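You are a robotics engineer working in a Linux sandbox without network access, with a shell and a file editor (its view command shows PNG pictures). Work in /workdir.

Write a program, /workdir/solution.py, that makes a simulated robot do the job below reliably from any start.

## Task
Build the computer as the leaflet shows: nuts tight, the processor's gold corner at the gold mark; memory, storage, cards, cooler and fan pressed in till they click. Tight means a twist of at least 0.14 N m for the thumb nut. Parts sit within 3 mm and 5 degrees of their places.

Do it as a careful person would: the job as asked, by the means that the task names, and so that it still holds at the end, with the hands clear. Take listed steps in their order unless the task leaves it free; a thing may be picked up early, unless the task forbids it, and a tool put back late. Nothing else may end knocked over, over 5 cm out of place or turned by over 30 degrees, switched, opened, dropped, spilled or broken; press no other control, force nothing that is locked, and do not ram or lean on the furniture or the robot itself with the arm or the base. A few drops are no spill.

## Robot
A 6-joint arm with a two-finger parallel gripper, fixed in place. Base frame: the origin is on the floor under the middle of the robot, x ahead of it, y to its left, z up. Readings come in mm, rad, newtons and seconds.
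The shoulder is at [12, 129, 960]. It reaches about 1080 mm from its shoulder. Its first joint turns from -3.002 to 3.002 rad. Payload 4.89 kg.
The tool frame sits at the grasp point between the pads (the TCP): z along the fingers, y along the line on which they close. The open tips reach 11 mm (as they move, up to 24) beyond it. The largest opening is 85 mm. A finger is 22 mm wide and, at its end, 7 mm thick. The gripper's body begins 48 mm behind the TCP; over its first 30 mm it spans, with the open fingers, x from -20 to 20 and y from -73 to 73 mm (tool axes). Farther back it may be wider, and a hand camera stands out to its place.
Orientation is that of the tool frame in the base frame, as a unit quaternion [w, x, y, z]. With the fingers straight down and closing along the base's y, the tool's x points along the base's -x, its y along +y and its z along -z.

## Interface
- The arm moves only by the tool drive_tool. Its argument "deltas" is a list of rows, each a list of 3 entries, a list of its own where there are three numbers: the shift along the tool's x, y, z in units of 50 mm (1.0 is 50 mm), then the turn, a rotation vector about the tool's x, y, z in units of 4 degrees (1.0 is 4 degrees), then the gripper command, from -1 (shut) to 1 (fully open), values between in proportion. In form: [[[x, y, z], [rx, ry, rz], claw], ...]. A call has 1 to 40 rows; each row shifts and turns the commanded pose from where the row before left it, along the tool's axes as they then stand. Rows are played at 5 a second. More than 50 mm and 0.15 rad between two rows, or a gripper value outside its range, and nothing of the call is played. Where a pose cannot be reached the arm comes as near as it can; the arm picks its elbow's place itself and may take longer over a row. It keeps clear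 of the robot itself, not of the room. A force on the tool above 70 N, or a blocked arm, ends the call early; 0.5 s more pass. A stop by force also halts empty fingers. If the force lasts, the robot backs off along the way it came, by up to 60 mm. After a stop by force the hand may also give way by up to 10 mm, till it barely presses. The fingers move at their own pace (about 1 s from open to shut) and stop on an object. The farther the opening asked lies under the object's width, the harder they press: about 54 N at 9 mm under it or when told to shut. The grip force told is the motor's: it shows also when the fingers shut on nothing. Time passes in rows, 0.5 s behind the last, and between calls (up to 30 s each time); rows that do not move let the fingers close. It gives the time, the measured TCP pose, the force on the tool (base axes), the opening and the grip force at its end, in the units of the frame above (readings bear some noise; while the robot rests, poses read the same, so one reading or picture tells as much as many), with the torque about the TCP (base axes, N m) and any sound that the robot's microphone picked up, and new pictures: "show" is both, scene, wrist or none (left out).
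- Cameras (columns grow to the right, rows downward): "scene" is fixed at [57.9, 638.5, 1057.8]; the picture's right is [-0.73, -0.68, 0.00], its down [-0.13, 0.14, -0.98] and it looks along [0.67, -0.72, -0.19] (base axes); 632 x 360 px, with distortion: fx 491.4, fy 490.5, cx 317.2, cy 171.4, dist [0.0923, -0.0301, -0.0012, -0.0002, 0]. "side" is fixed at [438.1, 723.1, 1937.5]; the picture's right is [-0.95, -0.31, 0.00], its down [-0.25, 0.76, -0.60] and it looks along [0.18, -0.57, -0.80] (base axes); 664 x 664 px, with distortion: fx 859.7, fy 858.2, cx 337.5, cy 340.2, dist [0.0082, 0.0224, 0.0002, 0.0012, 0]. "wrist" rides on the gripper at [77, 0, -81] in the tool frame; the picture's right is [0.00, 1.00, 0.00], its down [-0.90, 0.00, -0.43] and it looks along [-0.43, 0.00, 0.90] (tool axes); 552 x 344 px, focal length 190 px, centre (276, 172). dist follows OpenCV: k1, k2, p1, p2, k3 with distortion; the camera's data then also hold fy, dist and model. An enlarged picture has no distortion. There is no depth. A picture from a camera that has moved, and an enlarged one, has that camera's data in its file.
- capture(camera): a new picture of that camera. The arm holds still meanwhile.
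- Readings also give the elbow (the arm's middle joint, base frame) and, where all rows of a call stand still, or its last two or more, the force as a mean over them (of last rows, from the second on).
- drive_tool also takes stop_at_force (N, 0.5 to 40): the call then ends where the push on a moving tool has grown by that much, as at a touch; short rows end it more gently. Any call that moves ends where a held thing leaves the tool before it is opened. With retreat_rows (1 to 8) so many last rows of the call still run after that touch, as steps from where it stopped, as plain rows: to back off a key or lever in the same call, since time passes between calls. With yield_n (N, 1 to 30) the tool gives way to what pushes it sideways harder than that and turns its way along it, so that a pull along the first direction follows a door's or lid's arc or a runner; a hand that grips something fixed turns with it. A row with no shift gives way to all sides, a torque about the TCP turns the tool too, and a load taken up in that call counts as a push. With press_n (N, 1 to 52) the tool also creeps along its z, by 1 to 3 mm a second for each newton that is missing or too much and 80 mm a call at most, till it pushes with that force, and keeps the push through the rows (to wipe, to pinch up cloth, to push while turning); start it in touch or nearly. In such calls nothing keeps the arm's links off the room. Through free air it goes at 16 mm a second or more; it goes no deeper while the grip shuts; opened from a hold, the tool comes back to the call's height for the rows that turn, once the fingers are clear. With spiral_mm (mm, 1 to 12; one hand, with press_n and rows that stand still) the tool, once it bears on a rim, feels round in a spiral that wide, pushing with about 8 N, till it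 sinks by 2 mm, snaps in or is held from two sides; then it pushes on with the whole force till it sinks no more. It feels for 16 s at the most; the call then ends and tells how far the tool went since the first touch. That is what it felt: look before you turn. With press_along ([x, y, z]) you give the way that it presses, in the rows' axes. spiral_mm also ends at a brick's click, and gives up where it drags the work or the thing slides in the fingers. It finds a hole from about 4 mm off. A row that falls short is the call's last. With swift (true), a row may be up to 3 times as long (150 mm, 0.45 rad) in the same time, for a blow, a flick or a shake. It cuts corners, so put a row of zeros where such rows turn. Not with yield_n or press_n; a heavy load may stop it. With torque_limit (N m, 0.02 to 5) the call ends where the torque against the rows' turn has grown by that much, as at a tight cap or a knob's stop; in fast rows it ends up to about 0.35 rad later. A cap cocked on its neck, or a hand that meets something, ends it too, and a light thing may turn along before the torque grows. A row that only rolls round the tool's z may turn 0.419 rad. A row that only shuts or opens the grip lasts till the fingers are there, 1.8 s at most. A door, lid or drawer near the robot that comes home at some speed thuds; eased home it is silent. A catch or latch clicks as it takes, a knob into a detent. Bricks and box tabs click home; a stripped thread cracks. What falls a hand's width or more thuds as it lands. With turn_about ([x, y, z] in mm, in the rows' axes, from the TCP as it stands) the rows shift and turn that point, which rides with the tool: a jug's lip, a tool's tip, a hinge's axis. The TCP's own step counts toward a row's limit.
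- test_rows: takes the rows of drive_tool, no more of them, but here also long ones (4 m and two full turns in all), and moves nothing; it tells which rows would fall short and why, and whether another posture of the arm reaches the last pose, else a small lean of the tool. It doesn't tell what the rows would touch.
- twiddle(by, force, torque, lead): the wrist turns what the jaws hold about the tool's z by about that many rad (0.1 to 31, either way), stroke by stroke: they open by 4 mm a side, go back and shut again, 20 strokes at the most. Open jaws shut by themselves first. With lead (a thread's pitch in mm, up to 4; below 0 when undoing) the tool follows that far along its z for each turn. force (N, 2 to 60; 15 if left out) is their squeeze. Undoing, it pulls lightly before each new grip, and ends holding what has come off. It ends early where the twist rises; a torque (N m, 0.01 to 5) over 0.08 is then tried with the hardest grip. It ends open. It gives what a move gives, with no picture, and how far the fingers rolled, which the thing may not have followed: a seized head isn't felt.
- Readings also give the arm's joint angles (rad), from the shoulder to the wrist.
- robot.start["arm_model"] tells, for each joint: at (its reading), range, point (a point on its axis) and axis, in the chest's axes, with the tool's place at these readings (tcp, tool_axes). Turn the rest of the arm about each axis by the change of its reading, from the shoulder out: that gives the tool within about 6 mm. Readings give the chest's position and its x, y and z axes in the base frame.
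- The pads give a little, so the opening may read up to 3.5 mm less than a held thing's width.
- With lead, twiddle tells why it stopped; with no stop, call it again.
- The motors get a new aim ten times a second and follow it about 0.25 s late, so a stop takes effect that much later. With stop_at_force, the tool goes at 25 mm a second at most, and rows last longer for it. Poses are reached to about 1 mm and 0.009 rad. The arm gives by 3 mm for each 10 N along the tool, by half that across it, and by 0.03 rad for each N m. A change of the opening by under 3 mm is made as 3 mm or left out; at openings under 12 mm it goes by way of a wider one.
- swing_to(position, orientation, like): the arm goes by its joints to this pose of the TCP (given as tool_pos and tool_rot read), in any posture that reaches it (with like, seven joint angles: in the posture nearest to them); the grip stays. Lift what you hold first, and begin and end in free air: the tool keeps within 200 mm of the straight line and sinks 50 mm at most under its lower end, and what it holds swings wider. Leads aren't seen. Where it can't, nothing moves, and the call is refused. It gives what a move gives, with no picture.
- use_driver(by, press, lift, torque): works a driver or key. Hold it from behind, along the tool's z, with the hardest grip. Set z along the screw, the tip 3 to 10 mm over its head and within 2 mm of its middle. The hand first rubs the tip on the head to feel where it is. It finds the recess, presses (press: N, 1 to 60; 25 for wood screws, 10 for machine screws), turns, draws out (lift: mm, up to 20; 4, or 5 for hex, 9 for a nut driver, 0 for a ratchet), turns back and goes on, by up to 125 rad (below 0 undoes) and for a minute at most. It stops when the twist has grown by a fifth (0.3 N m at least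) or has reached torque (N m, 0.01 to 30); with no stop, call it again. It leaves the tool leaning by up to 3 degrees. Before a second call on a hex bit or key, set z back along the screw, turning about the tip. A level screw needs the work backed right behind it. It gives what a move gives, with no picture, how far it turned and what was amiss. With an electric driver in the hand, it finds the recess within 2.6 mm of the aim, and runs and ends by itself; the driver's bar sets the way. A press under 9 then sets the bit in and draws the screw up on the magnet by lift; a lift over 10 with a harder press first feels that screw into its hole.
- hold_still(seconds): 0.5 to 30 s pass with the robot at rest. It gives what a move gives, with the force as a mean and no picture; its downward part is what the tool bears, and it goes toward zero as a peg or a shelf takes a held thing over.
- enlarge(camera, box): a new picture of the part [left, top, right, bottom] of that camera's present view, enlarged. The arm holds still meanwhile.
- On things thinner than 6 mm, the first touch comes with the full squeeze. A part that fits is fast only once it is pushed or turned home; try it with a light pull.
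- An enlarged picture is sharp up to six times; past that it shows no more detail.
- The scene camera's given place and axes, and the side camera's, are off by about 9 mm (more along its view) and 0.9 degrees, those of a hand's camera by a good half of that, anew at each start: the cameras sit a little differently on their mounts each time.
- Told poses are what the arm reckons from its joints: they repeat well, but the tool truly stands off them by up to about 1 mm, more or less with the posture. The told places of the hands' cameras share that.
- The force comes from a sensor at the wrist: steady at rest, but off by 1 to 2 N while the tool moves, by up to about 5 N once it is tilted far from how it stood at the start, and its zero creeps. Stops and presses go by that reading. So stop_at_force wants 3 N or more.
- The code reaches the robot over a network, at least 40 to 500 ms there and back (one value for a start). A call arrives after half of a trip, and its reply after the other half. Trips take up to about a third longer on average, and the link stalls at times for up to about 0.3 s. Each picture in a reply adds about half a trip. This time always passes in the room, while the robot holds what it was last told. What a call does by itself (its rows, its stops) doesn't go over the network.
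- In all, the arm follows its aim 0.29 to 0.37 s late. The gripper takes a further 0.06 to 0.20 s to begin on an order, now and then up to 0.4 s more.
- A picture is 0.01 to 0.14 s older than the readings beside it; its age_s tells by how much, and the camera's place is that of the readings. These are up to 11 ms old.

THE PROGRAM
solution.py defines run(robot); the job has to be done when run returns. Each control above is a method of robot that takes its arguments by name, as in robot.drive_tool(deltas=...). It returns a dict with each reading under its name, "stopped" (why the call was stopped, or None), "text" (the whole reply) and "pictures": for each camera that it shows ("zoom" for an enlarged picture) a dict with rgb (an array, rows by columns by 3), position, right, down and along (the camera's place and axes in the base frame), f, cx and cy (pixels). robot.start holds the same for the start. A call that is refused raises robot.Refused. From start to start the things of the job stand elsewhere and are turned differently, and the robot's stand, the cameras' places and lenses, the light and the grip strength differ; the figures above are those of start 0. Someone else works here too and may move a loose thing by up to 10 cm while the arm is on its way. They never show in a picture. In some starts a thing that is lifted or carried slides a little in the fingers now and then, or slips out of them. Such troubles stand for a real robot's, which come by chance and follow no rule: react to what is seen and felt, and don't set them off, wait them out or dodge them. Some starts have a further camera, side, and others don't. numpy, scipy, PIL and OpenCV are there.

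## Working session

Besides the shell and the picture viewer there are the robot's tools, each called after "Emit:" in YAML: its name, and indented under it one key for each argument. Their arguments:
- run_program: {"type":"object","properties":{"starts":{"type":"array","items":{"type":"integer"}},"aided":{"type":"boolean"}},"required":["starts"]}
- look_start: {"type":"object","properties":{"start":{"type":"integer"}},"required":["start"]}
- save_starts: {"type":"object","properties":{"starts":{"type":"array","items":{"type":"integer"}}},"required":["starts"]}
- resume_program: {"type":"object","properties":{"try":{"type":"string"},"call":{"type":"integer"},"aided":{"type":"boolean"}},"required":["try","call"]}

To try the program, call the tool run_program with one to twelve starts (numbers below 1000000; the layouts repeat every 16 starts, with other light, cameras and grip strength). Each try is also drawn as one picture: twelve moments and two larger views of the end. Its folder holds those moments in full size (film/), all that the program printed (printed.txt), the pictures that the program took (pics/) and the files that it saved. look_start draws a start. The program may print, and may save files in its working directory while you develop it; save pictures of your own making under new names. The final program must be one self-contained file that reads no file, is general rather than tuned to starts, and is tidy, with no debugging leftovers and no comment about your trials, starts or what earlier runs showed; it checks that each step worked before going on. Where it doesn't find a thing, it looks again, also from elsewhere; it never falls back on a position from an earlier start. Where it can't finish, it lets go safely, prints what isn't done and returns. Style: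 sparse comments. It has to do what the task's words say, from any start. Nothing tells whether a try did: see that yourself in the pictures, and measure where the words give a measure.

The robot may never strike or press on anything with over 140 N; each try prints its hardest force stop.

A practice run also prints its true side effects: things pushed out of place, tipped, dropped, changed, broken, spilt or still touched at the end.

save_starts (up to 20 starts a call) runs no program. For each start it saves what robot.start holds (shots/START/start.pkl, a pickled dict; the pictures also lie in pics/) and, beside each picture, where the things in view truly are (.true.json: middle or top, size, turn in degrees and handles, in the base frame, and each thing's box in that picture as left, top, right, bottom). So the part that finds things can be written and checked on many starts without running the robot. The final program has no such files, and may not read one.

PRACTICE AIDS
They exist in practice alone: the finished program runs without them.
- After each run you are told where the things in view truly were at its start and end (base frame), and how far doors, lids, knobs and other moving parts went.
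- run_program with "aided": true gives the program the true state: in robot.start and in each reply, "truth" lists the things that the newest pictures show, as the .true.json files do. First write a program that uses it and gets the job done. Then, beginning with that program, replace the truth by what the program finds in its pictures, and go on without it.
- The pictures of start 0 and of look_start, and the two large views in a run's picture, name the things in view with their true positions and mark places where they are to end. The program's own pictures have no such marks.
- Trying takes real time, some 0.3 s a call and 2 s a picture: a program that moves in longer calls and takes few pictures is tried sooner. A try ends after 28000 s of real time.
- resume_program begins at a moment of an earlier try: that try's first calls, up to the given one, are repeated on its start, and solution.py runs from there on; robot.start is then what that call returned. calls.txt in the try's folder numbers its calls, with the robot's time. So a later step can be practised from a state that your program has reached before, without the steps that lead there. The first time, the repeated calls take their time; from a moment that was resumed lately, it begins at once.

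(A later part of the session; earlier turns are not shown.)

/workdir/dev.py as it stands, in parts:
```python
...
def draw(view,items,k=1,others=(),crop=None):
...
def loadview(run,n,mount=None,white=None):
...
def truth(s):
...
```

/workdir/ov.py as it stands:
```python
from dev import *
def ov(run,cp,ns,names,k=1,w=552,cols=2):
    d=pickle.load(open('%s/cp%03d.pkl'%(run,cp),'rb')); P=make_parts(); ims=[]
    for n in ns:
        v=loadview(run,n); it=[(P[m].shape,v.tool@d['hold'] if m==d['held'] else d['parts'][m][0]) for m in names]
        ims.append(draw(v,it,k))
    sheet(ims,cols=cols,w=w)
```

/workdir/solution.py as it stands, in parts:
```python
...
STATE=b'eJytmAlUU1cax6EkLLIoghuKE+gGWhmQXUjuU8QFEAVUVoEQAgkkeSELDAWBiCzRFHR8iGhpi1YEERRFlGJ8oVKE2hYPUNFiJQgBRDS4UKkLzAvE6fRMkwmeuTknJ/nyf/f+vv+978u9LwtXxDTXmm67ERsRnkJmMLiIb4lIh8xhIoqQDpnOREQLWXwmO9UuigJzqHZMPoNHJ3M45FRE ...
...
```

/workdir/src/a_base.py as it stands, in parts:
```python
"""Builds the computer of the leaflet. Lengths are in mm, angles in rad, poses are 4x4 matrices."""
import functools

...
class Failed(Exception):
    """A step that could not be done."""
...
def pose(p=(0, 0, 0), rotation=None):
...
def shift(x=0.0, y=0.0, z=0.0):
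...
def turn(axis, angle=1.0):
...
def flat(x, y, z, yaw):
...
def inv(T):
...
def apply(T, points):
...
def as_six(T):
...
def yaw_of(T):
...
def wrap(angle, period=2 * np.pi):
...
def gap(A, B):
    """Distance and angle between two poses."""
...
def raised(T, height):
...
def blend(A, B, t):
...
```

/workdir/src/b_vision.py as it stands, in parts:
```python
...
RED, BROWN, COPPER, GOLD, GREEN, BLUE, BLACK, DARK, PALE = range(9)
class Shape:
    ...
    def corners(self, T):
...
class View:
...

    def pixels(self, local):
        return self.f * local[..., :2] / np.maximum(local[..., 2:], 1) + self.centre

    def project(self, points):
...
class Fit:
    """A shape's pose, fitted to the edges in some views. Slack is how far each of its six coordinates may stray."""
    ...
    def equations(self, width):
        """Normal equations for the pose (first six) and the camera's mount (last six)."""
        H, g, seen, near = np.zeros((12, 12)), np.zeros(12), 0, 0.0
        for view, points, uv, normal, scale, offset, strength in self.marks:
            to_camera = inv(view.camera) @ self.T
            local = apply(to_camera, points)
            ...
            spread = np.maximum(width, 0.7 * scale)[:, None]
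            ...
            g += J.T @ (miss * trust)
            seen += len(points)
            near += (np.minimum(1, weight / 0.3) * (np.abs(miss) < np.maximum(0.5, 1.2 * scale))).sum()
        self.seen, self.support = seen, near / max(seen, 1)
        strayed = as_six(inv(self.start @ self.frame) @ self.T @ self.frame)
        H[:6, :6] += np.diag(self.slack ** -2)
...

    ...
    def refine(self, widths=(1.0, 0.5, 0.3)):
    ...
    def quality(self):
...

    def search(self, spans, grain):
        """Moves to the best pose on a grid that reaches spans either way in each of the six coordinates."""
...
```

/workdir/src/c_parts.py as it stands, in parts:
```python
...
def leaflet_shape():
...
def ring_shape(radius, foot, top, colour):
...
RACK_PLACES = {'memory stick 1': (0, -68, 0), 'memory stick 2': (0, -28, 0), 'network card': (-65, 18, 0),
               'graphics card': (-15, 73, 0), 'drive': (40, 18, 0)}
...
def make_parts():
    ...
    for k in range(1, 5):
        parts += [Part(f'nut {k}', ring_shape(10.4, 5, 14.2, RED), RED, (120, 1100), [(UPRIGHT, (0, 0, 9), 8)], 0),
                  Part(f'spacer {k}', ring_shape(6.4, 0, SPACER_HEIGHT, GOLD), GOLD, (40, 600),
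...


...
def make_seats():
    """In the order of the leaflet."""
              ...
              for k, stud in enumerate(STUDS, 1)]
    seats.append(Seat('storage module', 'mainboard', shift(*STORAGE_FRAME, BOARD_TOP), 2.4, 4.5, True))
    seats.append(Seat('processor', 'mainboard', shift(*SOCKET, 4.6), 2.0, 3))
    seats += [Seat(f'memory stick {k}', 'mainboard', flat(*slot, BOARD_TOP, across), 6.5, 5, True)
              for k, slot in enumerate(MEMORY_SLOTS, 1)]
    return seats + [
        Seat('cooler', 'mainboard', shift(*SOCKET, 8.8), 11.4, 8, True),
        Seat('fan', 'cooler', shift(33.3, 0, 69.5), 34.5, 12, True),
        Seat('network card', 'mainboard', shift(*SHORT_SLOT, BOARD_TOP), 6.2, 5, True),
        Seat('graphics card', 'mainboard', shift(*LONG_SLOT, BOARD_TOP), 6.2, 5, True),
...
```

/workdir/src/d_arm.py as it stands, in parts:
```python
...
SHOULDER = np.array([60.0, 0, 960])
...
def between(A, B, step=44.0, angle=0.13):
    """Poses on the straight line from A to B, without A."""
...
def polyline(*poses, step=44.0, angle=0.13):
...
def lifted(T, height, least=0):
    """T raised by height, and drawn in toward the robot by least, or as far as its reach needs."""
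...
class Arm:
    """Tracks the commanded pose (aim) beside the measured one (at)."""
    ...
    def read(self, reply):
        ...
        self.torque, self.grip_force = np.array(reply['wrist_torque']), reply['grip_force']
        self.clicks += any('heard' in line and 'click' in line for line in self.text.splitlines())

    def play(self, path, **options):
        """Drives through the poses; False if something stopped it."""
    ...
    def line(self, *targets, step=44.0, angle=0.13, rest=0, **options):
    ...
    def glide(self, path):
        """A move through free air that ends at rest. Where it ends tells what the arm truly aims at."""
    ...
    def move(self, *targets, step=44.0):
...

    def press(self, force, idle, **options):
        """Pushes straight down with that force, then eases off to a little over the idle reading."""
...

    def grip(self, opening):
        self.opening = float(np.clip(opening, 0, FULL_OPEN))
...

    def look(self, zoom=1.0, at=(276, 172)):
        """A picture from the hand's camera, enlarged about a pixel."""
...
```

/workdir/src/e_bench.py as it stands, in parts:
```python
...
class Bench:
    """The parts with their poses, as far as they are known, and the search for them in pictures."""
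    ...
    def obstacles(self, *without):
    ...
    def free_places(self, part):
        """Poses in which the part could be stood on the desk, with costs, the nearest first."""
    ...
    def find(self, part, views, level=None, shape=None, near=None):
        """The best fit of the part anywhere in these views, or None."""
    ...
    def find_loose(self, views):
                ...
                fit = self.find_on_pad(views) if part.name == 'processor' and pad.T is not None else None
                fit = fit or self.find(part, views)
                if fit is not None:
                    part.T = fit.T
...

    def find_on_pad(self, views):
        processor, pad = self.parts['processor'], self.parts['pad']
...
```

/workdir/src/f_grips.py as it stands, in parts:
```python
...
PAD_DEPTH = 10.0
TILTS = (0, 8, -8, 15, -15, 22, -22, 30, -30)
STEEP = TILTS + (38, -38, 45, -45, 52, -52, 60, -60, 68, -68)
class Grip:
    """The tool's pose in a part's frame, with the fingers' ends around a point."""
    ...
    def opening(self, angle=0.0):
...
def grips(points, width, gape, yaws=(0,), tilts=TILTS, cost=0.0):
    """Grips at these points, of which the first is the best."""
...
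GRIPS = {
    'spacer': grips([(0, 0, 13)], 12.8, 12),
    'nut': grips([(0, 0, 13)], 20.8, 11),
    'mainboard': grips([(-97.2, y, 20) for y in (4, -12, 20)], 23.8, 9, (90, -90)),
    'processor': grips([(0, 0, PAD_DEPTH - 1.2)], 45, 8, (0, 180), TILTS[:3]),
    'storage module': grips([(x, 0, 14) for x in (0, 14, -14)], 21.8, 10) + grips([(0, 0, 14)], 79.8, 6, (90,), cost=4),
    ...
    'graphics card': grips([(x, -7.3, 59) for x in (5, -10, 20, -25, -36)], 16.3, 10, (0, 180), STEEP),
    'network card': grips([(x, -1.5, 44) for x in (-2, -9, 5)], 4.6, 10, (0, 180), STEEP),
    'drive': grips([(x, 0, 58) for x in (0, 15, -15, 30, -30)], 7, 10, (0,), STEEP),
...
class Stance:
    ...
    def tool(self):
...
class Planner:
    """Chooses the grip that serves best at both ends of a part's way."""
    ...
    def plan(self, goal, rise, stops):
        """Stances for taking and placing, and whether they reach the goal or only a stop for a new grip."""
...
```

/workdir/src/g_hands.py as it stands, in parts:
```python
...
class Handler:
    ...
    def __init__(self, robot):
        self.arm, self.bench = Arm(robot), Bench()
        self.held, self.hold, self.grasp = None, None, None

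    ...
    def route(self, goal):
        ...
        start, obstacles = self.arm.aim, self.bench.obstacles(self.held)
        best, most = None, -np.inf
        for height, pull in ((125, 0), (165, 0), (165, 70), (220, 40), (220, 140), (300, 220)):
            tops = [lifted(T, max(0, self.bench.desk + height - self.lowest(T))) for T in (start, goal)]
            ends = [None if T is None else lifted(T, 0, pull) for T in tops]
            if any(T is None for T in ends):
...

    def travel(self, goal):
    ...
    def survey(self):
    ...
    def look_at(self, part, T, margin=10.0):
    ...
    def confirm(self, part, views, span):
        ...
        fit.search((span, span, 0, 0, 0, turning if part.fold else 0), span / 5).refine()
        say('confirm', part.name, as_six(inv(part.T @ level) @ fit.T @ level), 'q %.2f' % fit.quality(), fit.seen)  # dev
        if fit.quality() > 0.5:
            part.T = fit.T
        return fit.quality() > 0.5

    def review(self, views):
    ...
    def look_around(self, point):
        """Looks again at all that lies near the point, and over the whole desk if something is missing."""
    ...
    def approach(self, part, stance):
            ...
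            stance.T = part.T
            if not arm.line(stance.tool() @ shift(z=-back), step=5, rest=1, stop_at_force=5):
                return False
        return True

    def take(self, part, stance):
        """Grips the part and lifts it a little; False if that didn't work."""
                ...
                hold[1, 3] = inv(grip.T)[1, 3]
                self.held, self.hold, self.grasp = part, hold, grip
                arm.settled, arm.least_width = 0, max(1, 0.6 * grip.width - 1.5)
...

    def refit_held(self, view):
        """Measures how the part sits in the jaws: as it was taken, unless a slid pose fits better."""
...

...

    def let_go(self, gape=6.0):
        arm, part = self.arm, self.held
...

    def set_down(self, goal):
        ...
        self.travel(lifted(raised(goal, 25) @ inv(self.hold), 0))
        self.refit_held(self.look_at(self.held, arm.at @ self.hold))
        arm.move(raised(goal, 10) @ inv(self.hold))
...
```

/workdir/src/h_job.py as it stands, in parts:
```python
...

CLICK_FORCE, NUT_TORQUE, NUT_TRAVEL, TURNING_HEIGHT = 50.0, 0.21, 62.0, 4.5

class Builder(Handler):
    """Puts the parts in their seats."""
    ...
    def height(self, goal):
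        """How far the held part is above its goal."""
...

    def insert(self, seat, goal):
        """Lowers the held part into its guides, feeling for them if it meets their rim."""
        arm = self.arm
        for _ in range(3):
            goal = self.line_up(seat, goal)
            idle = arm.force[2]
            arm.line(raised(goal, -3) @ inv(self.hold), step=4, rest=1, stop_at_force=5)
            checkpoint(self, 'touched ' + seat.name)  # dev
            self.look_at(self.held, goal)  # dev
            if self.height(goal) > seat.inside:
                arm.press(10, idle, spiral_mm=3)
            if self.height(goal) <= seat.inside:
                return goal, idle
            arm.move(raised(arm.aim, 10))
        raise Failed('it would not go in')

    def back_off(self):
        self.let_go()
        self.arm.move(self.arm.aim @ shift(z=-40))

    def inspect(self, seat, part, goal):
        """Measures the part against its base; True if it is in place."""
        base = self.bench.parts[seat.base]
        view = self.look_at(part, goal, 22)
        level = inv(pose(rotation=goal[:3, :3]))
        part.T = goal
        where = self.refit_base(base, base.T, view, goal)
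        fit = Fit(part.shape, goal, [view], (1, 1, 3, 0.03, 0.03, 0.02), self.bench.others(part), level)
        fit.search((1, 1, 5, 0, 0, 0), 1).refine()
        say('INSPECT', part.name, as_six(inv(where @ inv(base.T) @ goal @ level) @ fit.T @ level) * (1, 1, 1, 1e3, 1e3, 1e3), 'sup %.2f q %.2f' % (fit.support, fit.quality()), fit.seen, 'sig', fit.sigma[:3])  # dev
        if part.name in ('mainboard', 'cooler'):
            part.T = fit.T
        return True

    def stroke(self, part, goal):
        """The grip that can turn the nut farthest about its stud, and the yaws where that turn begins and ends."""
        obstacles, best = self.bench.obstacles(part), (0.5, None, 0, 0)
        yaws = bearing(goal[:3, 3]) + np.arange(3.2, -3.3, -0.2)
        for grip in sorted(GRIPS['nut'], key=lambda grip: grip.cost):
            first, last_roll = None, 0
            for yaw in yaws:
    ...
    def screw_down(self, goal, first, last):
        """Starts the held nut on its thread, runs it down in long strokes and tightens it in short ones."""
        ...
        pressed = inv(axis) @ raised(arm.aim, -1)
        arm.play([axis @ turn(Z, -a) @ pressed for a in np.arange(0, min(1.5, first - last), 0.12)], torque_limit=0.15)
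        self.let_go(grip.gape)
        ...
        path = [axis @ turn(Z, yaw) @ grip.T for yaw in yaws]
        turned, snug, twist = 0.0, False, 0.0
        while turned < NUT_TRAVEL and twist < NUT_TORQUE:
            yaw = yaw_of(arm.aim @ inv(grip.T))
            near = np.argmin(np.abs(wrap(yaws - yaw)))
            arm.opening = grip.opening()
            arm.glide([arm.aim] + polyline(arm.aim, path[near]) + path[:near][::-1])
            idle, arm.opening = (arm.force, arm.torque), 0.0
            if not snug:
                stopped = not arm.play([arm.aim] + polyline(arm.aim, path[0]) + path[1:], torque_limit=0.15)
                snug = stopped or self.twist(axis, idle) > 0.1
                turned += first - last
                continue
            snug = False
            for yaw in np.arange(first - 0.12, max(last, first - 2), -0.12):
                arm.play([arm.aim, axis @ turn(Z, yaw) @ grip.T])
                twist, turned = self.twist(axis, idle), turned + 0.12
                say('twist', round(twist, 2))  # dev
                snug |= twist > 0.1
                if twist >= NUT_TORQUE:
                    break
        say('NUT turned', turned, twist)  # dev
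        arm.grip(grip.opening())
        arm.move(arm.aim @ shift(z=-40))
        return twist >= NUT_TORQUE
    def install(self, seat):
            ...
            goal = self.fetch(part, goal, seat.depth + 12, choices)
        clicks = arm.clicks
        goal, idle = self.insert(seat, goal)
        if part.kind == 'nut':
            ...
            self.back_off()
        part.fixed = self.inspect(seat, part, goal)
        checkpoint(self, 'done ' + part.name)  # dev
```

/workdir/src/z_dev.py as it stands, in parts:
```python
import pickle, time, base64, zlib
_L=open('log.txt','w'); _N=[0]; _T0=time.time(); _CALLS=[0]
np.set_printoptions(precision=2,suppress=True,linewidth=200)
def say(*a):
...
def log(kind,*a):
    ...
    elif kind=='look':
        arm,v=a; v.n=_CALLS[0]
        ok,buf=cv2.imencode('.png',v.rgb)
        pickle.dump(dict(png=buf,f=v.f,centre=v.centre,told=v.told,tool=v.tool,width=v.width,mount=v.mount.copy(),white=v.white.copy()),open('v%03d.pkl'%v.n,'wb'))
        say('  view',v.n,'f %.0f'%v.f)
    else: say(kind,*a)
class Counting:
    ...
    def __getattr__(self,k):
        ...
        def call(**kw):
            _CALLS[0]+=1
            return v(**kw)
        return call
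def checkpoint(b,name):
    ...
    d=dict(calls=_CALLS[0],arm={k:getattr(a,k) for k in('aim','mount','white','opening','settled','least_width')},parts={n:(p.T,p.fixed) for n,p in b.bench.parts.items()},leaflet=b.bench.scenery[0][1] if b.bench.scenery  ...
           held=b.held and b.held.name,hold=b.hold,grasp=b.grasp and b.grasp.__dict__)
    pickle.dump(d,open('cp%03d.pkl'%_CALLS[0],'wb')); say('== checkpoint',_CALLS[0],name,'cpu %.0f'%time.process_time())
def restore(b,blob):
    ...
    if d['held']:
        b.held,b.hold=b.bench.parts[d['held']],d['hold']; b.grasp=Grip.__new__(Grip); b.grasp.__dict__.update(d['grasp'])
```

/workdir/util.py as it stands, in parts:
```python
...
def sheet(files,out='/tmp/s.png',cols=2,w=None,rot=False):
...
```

View /tmp/s.png

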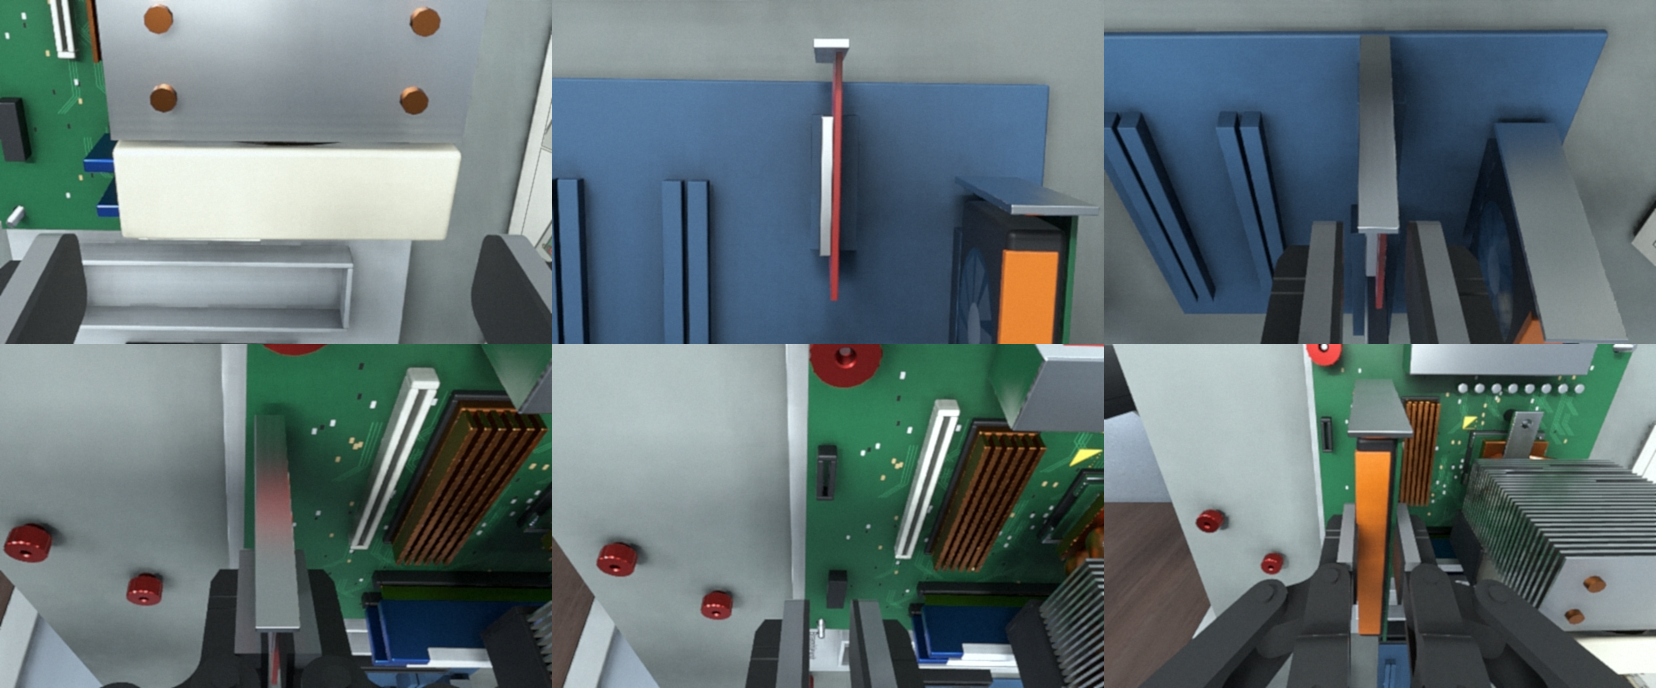

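```bash
cd /workdir
python3 - <<'E'
from ov import *
print([ (t['name'],t['size']) for t in truth(10)])
run='runs/019_start10'
P=make_parts(); ims=[]
for n,cp,name,held in ((374,379,'network card',0),(376,379,'network card',0),(381,385,'network card',1),(403,408,'graphics card',0),(405,408,'graphics card',0),(412,414,'graphics card',1)):
    d=pickle.load(open(run+'/cp%03d.pkl'%cp,'rb'))
    v=loadview(run,n); ims.append(draw(v,[(P[name].shape,v.tool@d['hold'] if held else d['parts'][name][0])],2)[:,250:850])
sheet(ims,cols=3,w=560)
E
```

```text
[('mainboard', [220.0, 210.0, 32.0]), ('spacer', [13.0, 13.0, 14.0]), ('spacer', [13.0, 13.0, 14.0]), ('spacer', [13.0, 13.0, 14.0]), ('spacer', [13.0, 13.0, 14.0]), ('processor', [38.0, 45.0, 4.0]), ('power supply', [40.0, 150.0, 82.0]), ('drive', [7.0, 100.0, 70.0]), ('thumb nut', [21.0, 21.0, 15.0]), ('thumb nut', [21.0, 21.0, 15.0]), ('thumb nut', [21.0, 21.0, 15.0]), ('thumb nut', [21.0, 21.0, 15.0]), ('storage module', [80.0, 22.0, 14.0]), ('memory stick', [6.0, 133.0, 36.0]), ('memory stick', [6.0, 133.0, 36.0]), ('cooler', [91.0, 86.0, 106.0])]
```

View /tmp/s.png

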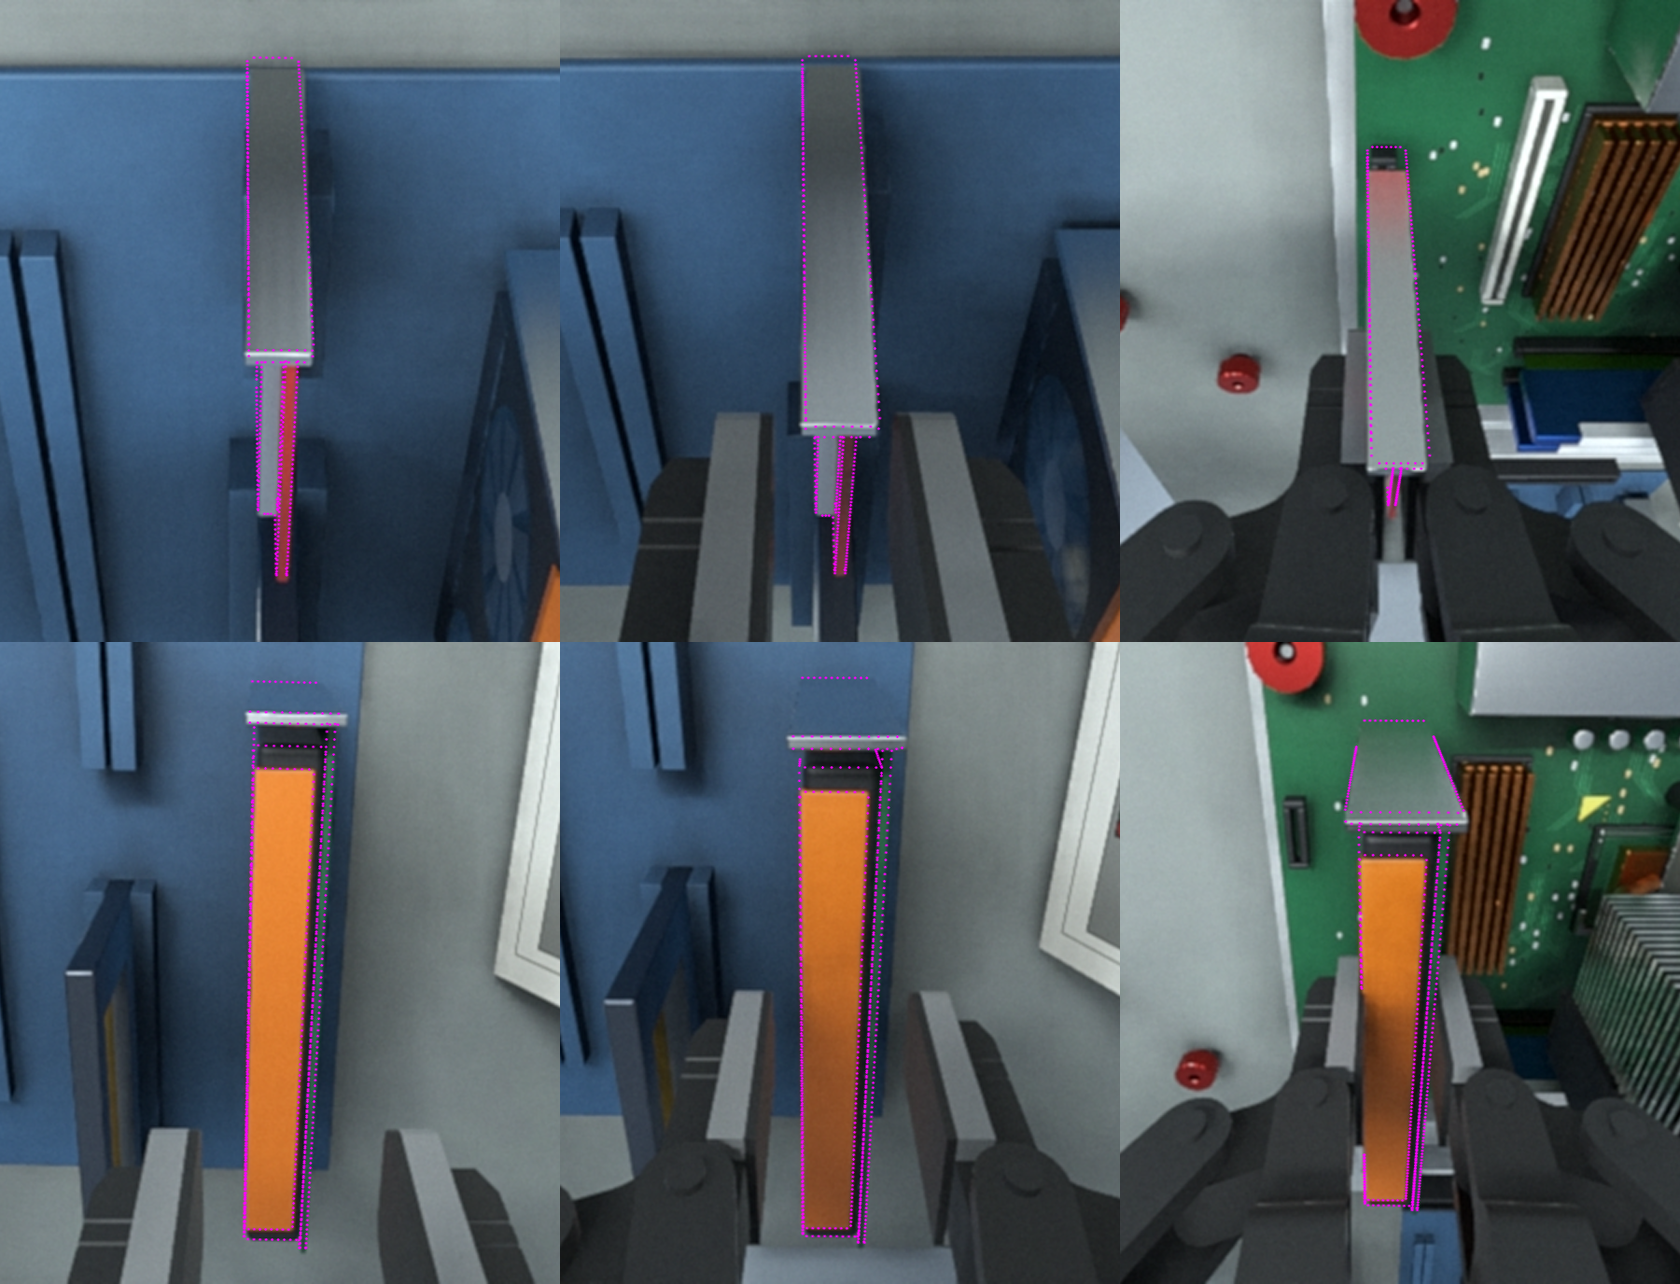

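```bash
cd /workdir && python3 - <<'E'
def sub(f,*pairs):
    s=open(f).read()
    for a,b in zip(pairs[::2],pairs[1::2]):
        assert a in s,(f,a); s=s.replace(a,b)
    open(f,'w').write(s)
def cut(f,start,end,new):
    s=open(f).read(); a=s.index(start); b=s.index(end,a) if end else len(s); open(f,'w').write(s[:a]+new+s[b:])
open('edit.py','w').write('''def sub(f,*pairs):
    f='/workdir/src/'+f; s=open(f).read()
    for a,b in zip(pairs[::2],pairs[1::2]):
        assert a in s,(f,a); s=s.replace(a,b)
    open(f,'w').write(s)
def cut(f,start,end,new):
    f='/workdir/src/'+f; s=open(f).read(); a=s.index(start); b=s.index(end,a) if end else len(s); open(f,'w').write(s[:a]+new+s[b:])
''')
sub('src/a_base.py','import functools','import copy\nimport functools')
sub('src/b_vision.py','''    def pixels(self, local):''','''    def from_tool(self):
        """The same view in the tool's frame, in which a held part stands still."""
        view = copy.copy(self)
        view.told, view.tool = inv(self.tool) @ self.told, np.eye(4)
        return view

    def pixels(self, local):''',
"H, g, seen, near = np.zeros((12, 12)), np.zeros(12), 0, 0.0","H, g, self.hits = np.zeros((12, 12)), np.zeros(12), []",
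'''            seen += len(points)
            near += (np.minimum(1, weight / 0.3) * (np.abs(miss) < np.maximum(0.5, 1.2 * scale))).sum()
        self.seen, self.support = seen, near / max(seen, 1)
''','''            self.hits.append(np.minimum(1, weight / 0.3) * (np.abs(miss) < np.maximum(0.5, 1.2 * scale)))
        self.seen = sum(map(len, self.hits))
        self.support = sum(hits.sum() for hits in self.hits) / max(self.seen, 1)
''',
'''    def search(self, spans, grain):''','''    def evidence(self, other):
        """The support among those edges that would show elsewhere in the other fit."""
        total, count = 4.0, 8
        for (view, points, _, normal, scale, _, _), hits in zip(self.marks, self.hits):
            moved = view.project(apply(other.T, points)) - view.project(apply(self.T, points))
            telling = np.abs((moved * normal).sum(1)) * scale > 0.8
            total, count = total + hits[telling].sum(), count + telling.sum()
        return total / count

    def search(self, spans, grain):''')
sub('src/c_parts.py','ring_shape(10.4, 5, 14.2, RED)','ring_shape(10.4, 5.6, 14.8, RED)',
"BOARD_TOP, across), 6.5, 5, True)","BOARD_TOP, across), 8.6, 7, True)","BOARD_TOP), 6.2, 5, True)","BOARD_TOP), 8.6, 7, True)",
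"8.8), 11.4, 8, True)","8.8), 13.4, 9, True)","4.6), 2.0, 3)","4.6), 2.0, 1.3)","2.4, 4.5, True)","2.4, 1.5, True)","34.5, 12, True)","34.5, 20, True)")
sub('src/d_arm.py',"any('heard' in line and 'click' in line for line in self.text.splitlines())","sum(line.count('snap') + line.count('click') for line in self.text.splitlines() if line.startswith('heard'))")
cut('src/d_arm.py','    def press(','    def grip(','''    def push(self, force, rows, **options):
        """Pushes straight down till the wrist reads that force."""
        self.play([self.aim] * rows, press_n=float(np.clip(force, 1, 52)), press_along=(-self.aim[2, :3]).tolist(),
                  **options)

    def ease(self, idle):
        """Takes the load off after a push; idle is what the wrist reads in free air."""
        for _ in range(3):
            if self.force[2] > max(1, idle + 1) + 2.5:
                self.push(idle + 1, 2 + int(self.force[2] / 6))

''')
sub('src/f_grips.py',"grips([(0, 0, PAD_DEPTH - 1.2)], 45, 8, (0, 180), TILTS[:3])","grips([(0, 0, PAD_DEPTH + 1.9)], 36.4, 4.4, (0, 180), TILTS[:3])",
"grips([(x, -1.5, 44) for x in (-2, -9, 5)], 4.6, 10, (0, 180), STEEP)","grips([(x, -1.5, z) for z in (50, 44) for x in (0, -9, 6)], 4.6, 9, (0, 180), STEEP)")
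sub('src/e_bench.py','''                fit = fit or self.find(part, views)
''','''                fit = self.find_in_rack(part, views) if part.name in RACK_PLACES else fit
                fit = fit or self.find(part, views)
''','''    def find_on_pad(''','''    def find_in_rack(self, part, views):
        if self.rack.T is None:
            return None
        T = self.rack.T @ shift(*RACK_PLACES[part.name])
        fit = Fit(part.shape, T, views, (30, 2, 1, 0.03, 1e-6, 0.02), self.others(part))
        fit.search((30, 2, 0, 0, 0, 0), 1).refine()
        return fit if fit.quality() > 0.45 else None

    def find_on_pad(''')
sub('src/g_hands.py',"self.held, self.hold, self.grasp = None, None, None","self.held, self.grasp, self.hold, self.taken = None, None, None, None",
'''        best, most = None, -np.inf
''','''        best, most = None, -np.inf
        if gap(start, goal)[0] < 45 and gap(start, goal)[1] < 0.1 and goal[2, 3] > start[2, 3]:
            return between(start, goal)
''',
'''        if fit.quality() > 0.5:
            part.T = fit.T
        return fit.quality() > 0.5
''','''        there = fit.quality() > 0.5 or (fit.support > 0.7 and fit.seen > 0.15 * len(part.shape.points))
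        if there:
            part.T = fit.T
        return there
''',"'q %.2f' % fit.quality(), fit.seen)  # dev","'sup %.2f q %.2f' % (fit.support, fit.quality()), fit.seen)  # dev",
'''            if not arm.line(stance.tool() @ shift(z=-back), step=5, rest=1, stop_at_force=5):
                return False
''','''            if part.kind == 'processor' and not back:
                return self.touch_down(part, stance)
            if not arm.line(stance.tool() @ shift(z=-back), step=5, rest=1, stop_at_force=5):
                return False
''','''    def take(self''','''    def touch_down(self, part, stance):
        """Rests the fingertips on the processor's board, either side of its lid."""
        arm = self.arm
        arm.line(stance.tool() @ shift(z=-6), step=5)
        touched = not arm.line(raised(stance.tool(), -4), step=2, rest=1, stop_at_force=3)
        above = arm.at[2, 3] - stance.tool()[2, 3]
        say('touch_down', touched, above)  # dev
        if not touched or abs(above + 1.3) > 2:
            return False
        part.T = stance.T = raised(part.T, above + 1.3)
        return True

    def take(self''',
"self.held, self.hold, self.grasp = part, hold, grip","self.held, self.grasp, self.hold, self.taken = part, grip, hold, hold")
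cut('src/g_hands.py','    def refit_held','    def let_go','''    def refit_held(self, views):
        """Measures how the part sits in the jaws: as it was taken, unless it has clearly slid."""
        part, frame = self.held, inv(self.taken) @ self.grasp.pads
        others = [(shape, inv(views[-1].tool) @ T) for shape, T in self.bench.others(part)]
        views = [view.from_tool() for view in views]
        fit = Fit(part.shape, self.taken, views, (0.5, 0.7, 0.4, 0.01, 0.008, 0.01), others, frame).refine()
        slid = Fit(part.shape, raised(self.taken, 0), views, (5, 0.7, 5, 0.01, 0.1, 0.01), others, frame)
        slid.T = fit.T
        slid.search((8, 0, 10, 0, 0.2, 0), 1.3).refine((1.5, 1, 0.5, 0.3))
        gain = slid.evidence(fit) - fit.evidence(slid)
        say('held', part.name, *[(as_six(inv(f.start @ frame) @ f.T @ frame) * (1, 1, 1, 1e3, 1e3, 1e3)).round(1) for f in (fit, slid)], 'sup %.2f %.2f gain %.2f' % (fit.support, slid.support, gain), fit.seen, 'SLID' * int(gain > 0.25))  # dev
        self.hold = slid.T if gain > 0.25 else fit.T
        part.T = self.arm.at @ self.hold
        log('truth', self)  # dev

    def refit_base(self, base, views, goal):
        """The base's pose as these views show it around the goal."""
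        frame = shift(*apply(inv(base.T), goal[:3, 3]))
        fit = Fit(base.shape, base.T, views, (1, 1, 0.7, 0.002, 0.002, 0.004), self.bench.others(base), frame)
        if base is not self.bench.tray:
            fit.search((1.5, 1.5, 0, 0, 0, 0), 0.75)
        fit.refine()
        say('base', base.name, (as_six(inv(base.T @ frame) @ fit.T @ frame) * (1, 1, 1, 1e3, 1e3, 1e3)).round(1), 'sup %.2f' % fit.support, fit.seen)  # dev
        return fit.T

    def line_up(self, seat, goal):
        """Brings the held part just above its guides, and returns the goal as seen from there."""
        arm, part, base = self.arm, self.held, self.bench.parts[seat.base]
        relative, views = inv(base.T) @ goal, []
        self.travel(lifted(raised(goal, seat.depth + 25) @ inv(self.hold), 0))
        for _ in range(2):
            if views:
                arm.line(raised(goal, seat.depth + 6) @ inv(self.hold), step=5, rest=1, stop_at_force=5)
            views.append(arm.look_at(np.r_[part.shape.corners(goal), part.shape.corners(arm.at @ self.hold)], 22))
            self.refit_held(views)
            goal = self.refit_base(base, views[-1:], goal) @ relative
        arm.aim = blend(arm.aim, arm.at, 0.3)
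        arm.move(raised(goal, seat.depth + 3) @ inv(self.hold))
        return goal

''')
sub('src/g_hands.py',"self.refit_held(self.look_at(self.held, arm.at @ self.hold))","self.refit_held([self.look_at(self.held, arm.at @ self.hold)])","raised(self.taken, 0)","self.taken","        arm.aim = blend(arm.aim, arm.at, 0.3)\n","")
cut('src/h_job.py','    def insert(','    def stroke(','''    def insert(self, seat, goal):
        """Lowers the held part into its guides, feeling for them if it meets their rim, and presses it home."""
        arm = self.arm
        for _ in range(3):
            goal = self.line_up(seat, goal)
            idle, clicks = arm.force[2], arm.clicks
            arm.line(raised(goal, -4) @ inv(self.hold), step=4, rest=1, stop_at_force=5)
            checkpoint(self, 'touched ' + seat.name)  # dev
            if self.height(goal) > seat.inside or (seat.depth < 3 and arm.clicks == clicks):
                arm.push(idle + (CLICK_FORCE if seat.clicks else 10), 8, spiral_mm=3)
            if seat.clicks and self.height(goal) < seat.inside:
                for _ in range(3):
                    if arm.clicks == clicks:
                        arm.push(idle + CLICK_FORCE, 4)
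            arm.ease(idle)
            say('RESULT', seat.name, 'clicks', arm.clicks - clicks, 'height %.1f' % self.height(goal))  # dev
            if arm.clicks > clicks if seat.clicks else self.height(goal) < seat.inside:
                return goal
            if seat.clicks and self.height(goal) < 1.5:  # dev
                return goal  # dev
            arm.move(raised(arm.aim, seat.depth + 6 - self.height(goal)), step=8)
        raise Failed('it would not go in')

    def back_off(self):
        self.let_go()
        self.arm.move(self.arm.aim @ shift(z=-40))

    def inspect(self, seat, part, goal):
        """Measures the part against its base; True if it is in place."""
        base, level = self.bench.parts[seat.base], inv(pose(rotation=goal[:3, :3]))
        view = self.look_at(part, goal, 22)
        part.T = goal
        where = self.refit_base(base, [view], goal)
        fit = Fit(part.shape, goal, [view], (1, 1, 3, 0.03, 0.03, 0.02), self.bench.others(part), level)
        fit.search((1, 1, 5, 0, 0, 0), 1).refine()
        say('INSPECT', part.name, (as_six(inv(where @ seat.T) @ fit.T @ inv(goal) @ base.T @ seat.T) * (1, 1, 1, 1e3, 1e3, 1e3)).round(1), 'sup %.2f q %.2f' % (fit.support, fit.quality()), fit.seen)  # dev
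        if part.name == 'mainboard':
            part.T = flat(*fit.T[:3, 3], yaw_of(fit.T))
        return True

''')
cut('src/h_job.py','        turned, snug, twist','        say(\'NUT turned','''        turned, snug, twist = 0.0, False, 0.0
        while turned < NUT_TRAVEL and twist < NUT_TORQUE:
            near = np.argmin(np.abs(wrap(yaws - yaw_of(arm.aim @ inv(grip.T)))))
            arm.opening = grip.opening()
            arm.glide([arm.aim] + polyline(arm.aim, path[near]) + path[:near][::-1])
            idle = arm.force, arm.torque
            arm.opening = 0.0 if snug else grip.width - 3
            if not snug:
                arm.play([arm.aim] + polyline(arm.aim, path[0]) + path[1:], torque_limit=0.25)
                turned += first - last
                snug = self.twist(axis, idle) > 0.09 or turned > NUT_RUN
                say('twist', round(self.twist(axis, idle), 2), round(turned, 1))  # dev
                continue
            twists = [0.0]
            for yaw in np.arange(first - 0.12, max(last, first - 2), -0.12):
                arm.play([arm.aim, axis @ turn(Z, yaw) @ grip.T])
                twists.append(self.twist(axis, idle))
                twist, turned = max(twists), turned + 0.12
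                snug = twist > 0.08
                if twist >= NUT_TORQUE or (len(twists) > 2 and not snug):
                    break
            say('twists', np.round(twists, 2))  # dev
''')
sub('src/h_job.py',"CLICK_FORCE, NUT_TORQUE, NUT_TRAVEL, TURNING_HEIGHT = 50.0, 0.21, 62.0, 4.5","CLICK_FORCE = 52.0\nNUT_TORQUE, NUT_RUN, NUT_TRAVEL, TURNING_HEIGHT = 0.21, 39.0, 65.0, 4.5","(0, min(1.5, first - last), 0.12)], torque_limit=0.15)","(0, min(1.5, first - last), 0.12)], torque_limit=0.2)")
cut('src/h_job.py',"        clicks = arm.clicks\n        goal, idle",'        part.fixed','''        goal = self.insert(seat, goal)
        if part.kind == 'nut':
            self.screw_down(goal, first, last)
        else:
            self.back_off()
''')
sub('src/z_dev.py',"            return v(**kw)\n","            r=v(**kw)\n            if r.get('truth'): _TRUTH[:]=[r['truth']]\n            return r\n","_L=open(","_TRUTH=[]; _L=open(",
"    else: say(kind,*a)","""    elif kind=='truth':
        b=a[0]; part=b.held
        if not _TRUTH: return
        c=part.shape.corners(np.eye(4)); mid=(c.min(0)+c.max(0))/2; est=apply(part.T,mid)
        things=_TRUTH[0]; things=things['things'] if isinstance(things,dict) else things
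        things=[t for t in things if 'middle' in t and part.kind.split()[0] in t['name']]
        if things:
            t=min(things,key=lambda t:np.linalg.norm(t['middle']-est)); R=b.arm.at[:3,:3]
            say('TRUE',part.name,'vs taken',((t['middle']-apply(b.arm.at@b.taken,mid))@R).round(1),'vs hold',((t['middle']-est)@R).round(1))
    else: say(kind,*a)""","v.n=_CALLS[0]\n","v.n=_CALLS[0]\n        if _TRUTH: pickle.dump(_TRUTH[0],open('t%03d.pkl'%v.n,'wb'))\n",
"held=b.held and b.held.name,","held=b.held and b.held.name,taken=b.taken,","b.held,b.hold=b.bench.parts[d['held']],d['hold'];","b.held,b.hold,b.taken=b.bench.parts[d['held']],d['hold'],d.get('taken',d['hold']);")
E
cat > exp/common.py <<'E'
import traceback
def begin(robot):
    b=Builder(Counting(robot))
    if STATE: restore(b,STATE)
    return b,b.arm,b.bench.parts,{s.name:s for s in make_seats()}
def attempt(b,seat):
    arm=b.arm; say('START',seat.name)
    for k in range(2):
        try:
            try:
                b.install(seat); return True
            except Lost as e:
                say('LOST',seat.name); checkpoint(b,'lost'); part=b.held; b.let_go(); p=part.T[:3,3].copy(); part.T=None
                arm.look(); arm.move(lifted(arm.aim,30)); b.look_around(p)
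        except Exception as e:
            say('FAILED',seat.name,repr(e)); checkpoint(b,'failed')
            if not isinstance(e,Failed): say(traceback.format_exc())
            try:
                if b.held:
                    arm.least_width=0; arm.line(raised(arm.aim,-40),step=4,stop_at_force=4); b.back_off()
                else: arm.line(lifted(arm.aim,40))
            except Exception: say(traceback.format_exc())
            b.bench.parts[seat.name].fixed=True
            return False
E
cat > exp/all.py <<'E'
def run(robot):
    b,arm,P,S=begin(robot)
    b.survey(); checkpoint(b,'surveyed')
    far=max(range(1,5),key=lambda k:np.linalg.norm((b.goal(S['nut %d'%k])[:3,3]-SHOULDER)[:2]))
    for s in make_seats():
        if s.name.startswith('nut') and s.name!='nut %d'%far: continue
        if not attempt(b,s) and s.name=='mainboard': break
E
./mk.sh exp/all.py; cat > exp/plan_test.py <<'E'
from dev import *
import dev
def planall(cp,off=(0,0)):
    d=pickle.load(open(cp,'rb'))
    b=Builder.__new__(Builder); b.bench=Bench(); S=shift(*off)
    for n,(T,f) in d['parts'].items(): b.bench.parts[n].T=None if T is None else S@T
    b.bench.scenery=[(leaflet_shape(),S@d['leaflet'])]
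    for s in make_seats():
        p=b.bench.parts[s.name]; goal=b.goal(s)
        if s.name.split()[0] not in('spacer','nut','mainboard'):
            try: Planner(p,GRIPS[p.kind],b.bench.obstacles(p)).plan(goal,s.depth+12,b.bench.free_places(p))
            except Failed as e: print(e)
        p.T=goal
E
python3 - <<'E'
exec(open('exp/plan_test.py').read()); dev.say=print
planall('runs/015_start10/cp153.pkl')
# in-hand fits on old pictures
run='runs/019_start10'
for cp,ns,name in ((379,(381,383),'network card'),(252,(254,256),'memory stick 1'),(291,(293,295),'memory stick 2'),(408,(410,412),'graphics card'),(322,(324,326),'cooler'),(343,(345,347),'fan'),(439,(441,443),'power supply'),(216,(218,220),'storage module')):
    d=pickle.load(open(run+'/cp%03d.pkl'%cp,'rb')); b=Builder.__new__(Builder); b.bench=Bench()
    for n,(T,f) in d['parts'].items(): b.bench.parts[n].T=T
    b.held=b.bench.parts[name]; b.taken=b.hold=d['hold']; b.grasp=Grip.__new__(Grip); b.grasp.__dict__.update(d['grasp'])
    vs=[loadview(run,n) for n in ns]; b.arm=Arm.__new__(Arm); b.arm.at=vs[0].tool
    t=time.time(); b.refit_held(vs[:1]); b.refit_held(vs); b.refit_base(b.bench.board,vs[-1:],b.held.T)
E
```

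```text
PLAN storage module (((14, 0, 14), 0, 0), 0) 3.4 True 0
PLAN processor (((0, 0, 11.9), 0, 0), 0) 0.6 True 0
PLAN memory stick 1 (((0, 0, 30), 0, 0), 0) 0.2 True 0
PLAN memory stick 2 (((0, 0, 30), 0, 0), 0) 5.2 True 0
PLAN cooler (((0, 12, 90), 90, -30), 0) 3.1 True 0
PLAN fan (((2, 0, 22), 0, 0), 0) 1.8 True 0
PLAN network card (((0, -1.5, 50), 0, 0), 0) 0.5 True 0
PLAN graphics card (((5, -7.3, 59), 0, 0), 0) 0.5 True 0
PLAN drive (((0, 0, 58), 0, 0), 0) 0.3 True 0
PLAN power supply (((0, 0, 66), 90, 0), 0) 0.2 True 0
held network card [ 0.7 -1.2 -0.  -4.1 -1.8 -3. ] [  1.6  -1.4  -4.7  -7.3 -86.7   1.4] sup 0.88 0.84 gain 0.13 261 
held network card [  1.6  -0.6  -0.1  -6.7   6.8 -18.7] [  3.6  -1.   -4.   -7.  -33.6  -9.9] sup 0.82 0.81 gain 0.15 519 
base mainboard [-0.5  0.6  1.  -1.3  0.9  3.8] sup 0.74 915
held memory stick 1 [ 0.7 -0.7  0.1 -5.   0.   1.9] [ 1.  -0.7 -0.2 -5.2  2.9  1.9] sup 0.83 0.83 gain 0.00 220 
held memory stick 1 [ 0.7 -0.7  0.1 -1.7  1.8  1. ] [ 1.6 -0.8 -1.6 -4.5 25.3 -0.4] sup 0.85 0.82 gain -0.14 439 
base mainboard [-0.4 -0.2  0.4 -2.8 -0.2 -0.6] sup 0.85 1442
held memory stick 2 [ 0.7 -1.   0.1 -6.   4.7  1.9] [ 2.6 -1.1 -2.2 -5.5 34.2 -1.3] sup 0.79 0.81 gain -0.25 219 
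held memory stick 2 [ 0.7 -1.   0.1 -3.3  8.5  1.7] [ 2.4 -1.1 -2.3 -6.3 38.7 -1. ] sup 0.83 0.80 gain -0.27 438 
base mainboard [-0.3 -0.3  0.4 -2.8 -1.7 -0.8] sup 0.85 1308
held graphics card [-0.7 -1.1  0.3 -0.9  7.7 10.8] [ 0.  -0.5  4.2 -4.1 66.4  0.3] sup 0.69 0.81 gain 0.65 556 SLID
held graphics card [-0.6 -1.1  0.4  1.3  9.7 10.9] [-0.2 -0.6  3.9 -6.2 77.  -0. ] sup 0.70 0.84 gain 0.53 1116 SLID
base mainboard [-0.7  0.3  0.2 -1.9  0.9  1. ] sup 0.76 562
held cooler [ 1.1 -1.4  0.1 -6.4  4.8 -8.3] [ 1.3 -1.6 -0.4 10.3  5.2  0. ] sup 0.73 0.75 gain 0.29 276 SLID
held cooler [  1.3  -1.2  -0.1 -14.5  10.6 -11.2] [  1.4  -1.2  -0.2 -16.1  26.5 -12.3] sup 0.74 0.69 gain -0.07 555 
base mainboard [-0.3 -0.1  0.3 -0.7  0.5 -0.3] sup 0.81 660
held fan [ -0.3  -0.3   1.1   0.2 -10.8  18. ] [ -0.2  -0.5   4.8   4.3 -36.4  -1.1] sup 0.40 0.79 gain 0.59 243 SLID
held fan [-0.3 -0.6  0.4  1.7 -5.2  1.5] [ -0.1  -0.6   4.8   3.4 -42.7  -0.2] sup 0.43 0.86 gain 0.59 420 SLID
base mainboard [-0.3 -0.1  0.  -0.   0.  -0.1] sup 0.93 212
held power supply [  0.6  -0.9   0.3  -0.5 -31.    9.2] [  1.5  -0.9   0.3  -1.9 -48.   10.2] sup 0.78 0.84 gain 0.16 184 
held power supply [ 2.  -0.4  1.7  1.  -3.4  0. ] [ 2.  -0.3  2.  -0.5 -5.3  0.2] sup 0.88 0.89 gain 0.00 410 
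base mainboard [-1.4 -0.1  0.3  0.8 -1.3  2.1] sup 0.78 666
held storage module [ 0.5 -0.3 -0.2  0.4 -0.   2.1] [ 0.8 -0.4 -0.9  2.7 -5.5  2.3] sup 0.93 0.93 gain 0.00 443 
held storage module [ 0.4 -0.4 -0.1  1.   1.1  1.8] [ 0.5 -0.4 -0.3  1.7  4.   1.5] sup 0.93 0.93 gain 0.00 870 
base mainboard [-0.9  0.1  0.8 -2.   0.6 -0.6] sup 0.93 935
```

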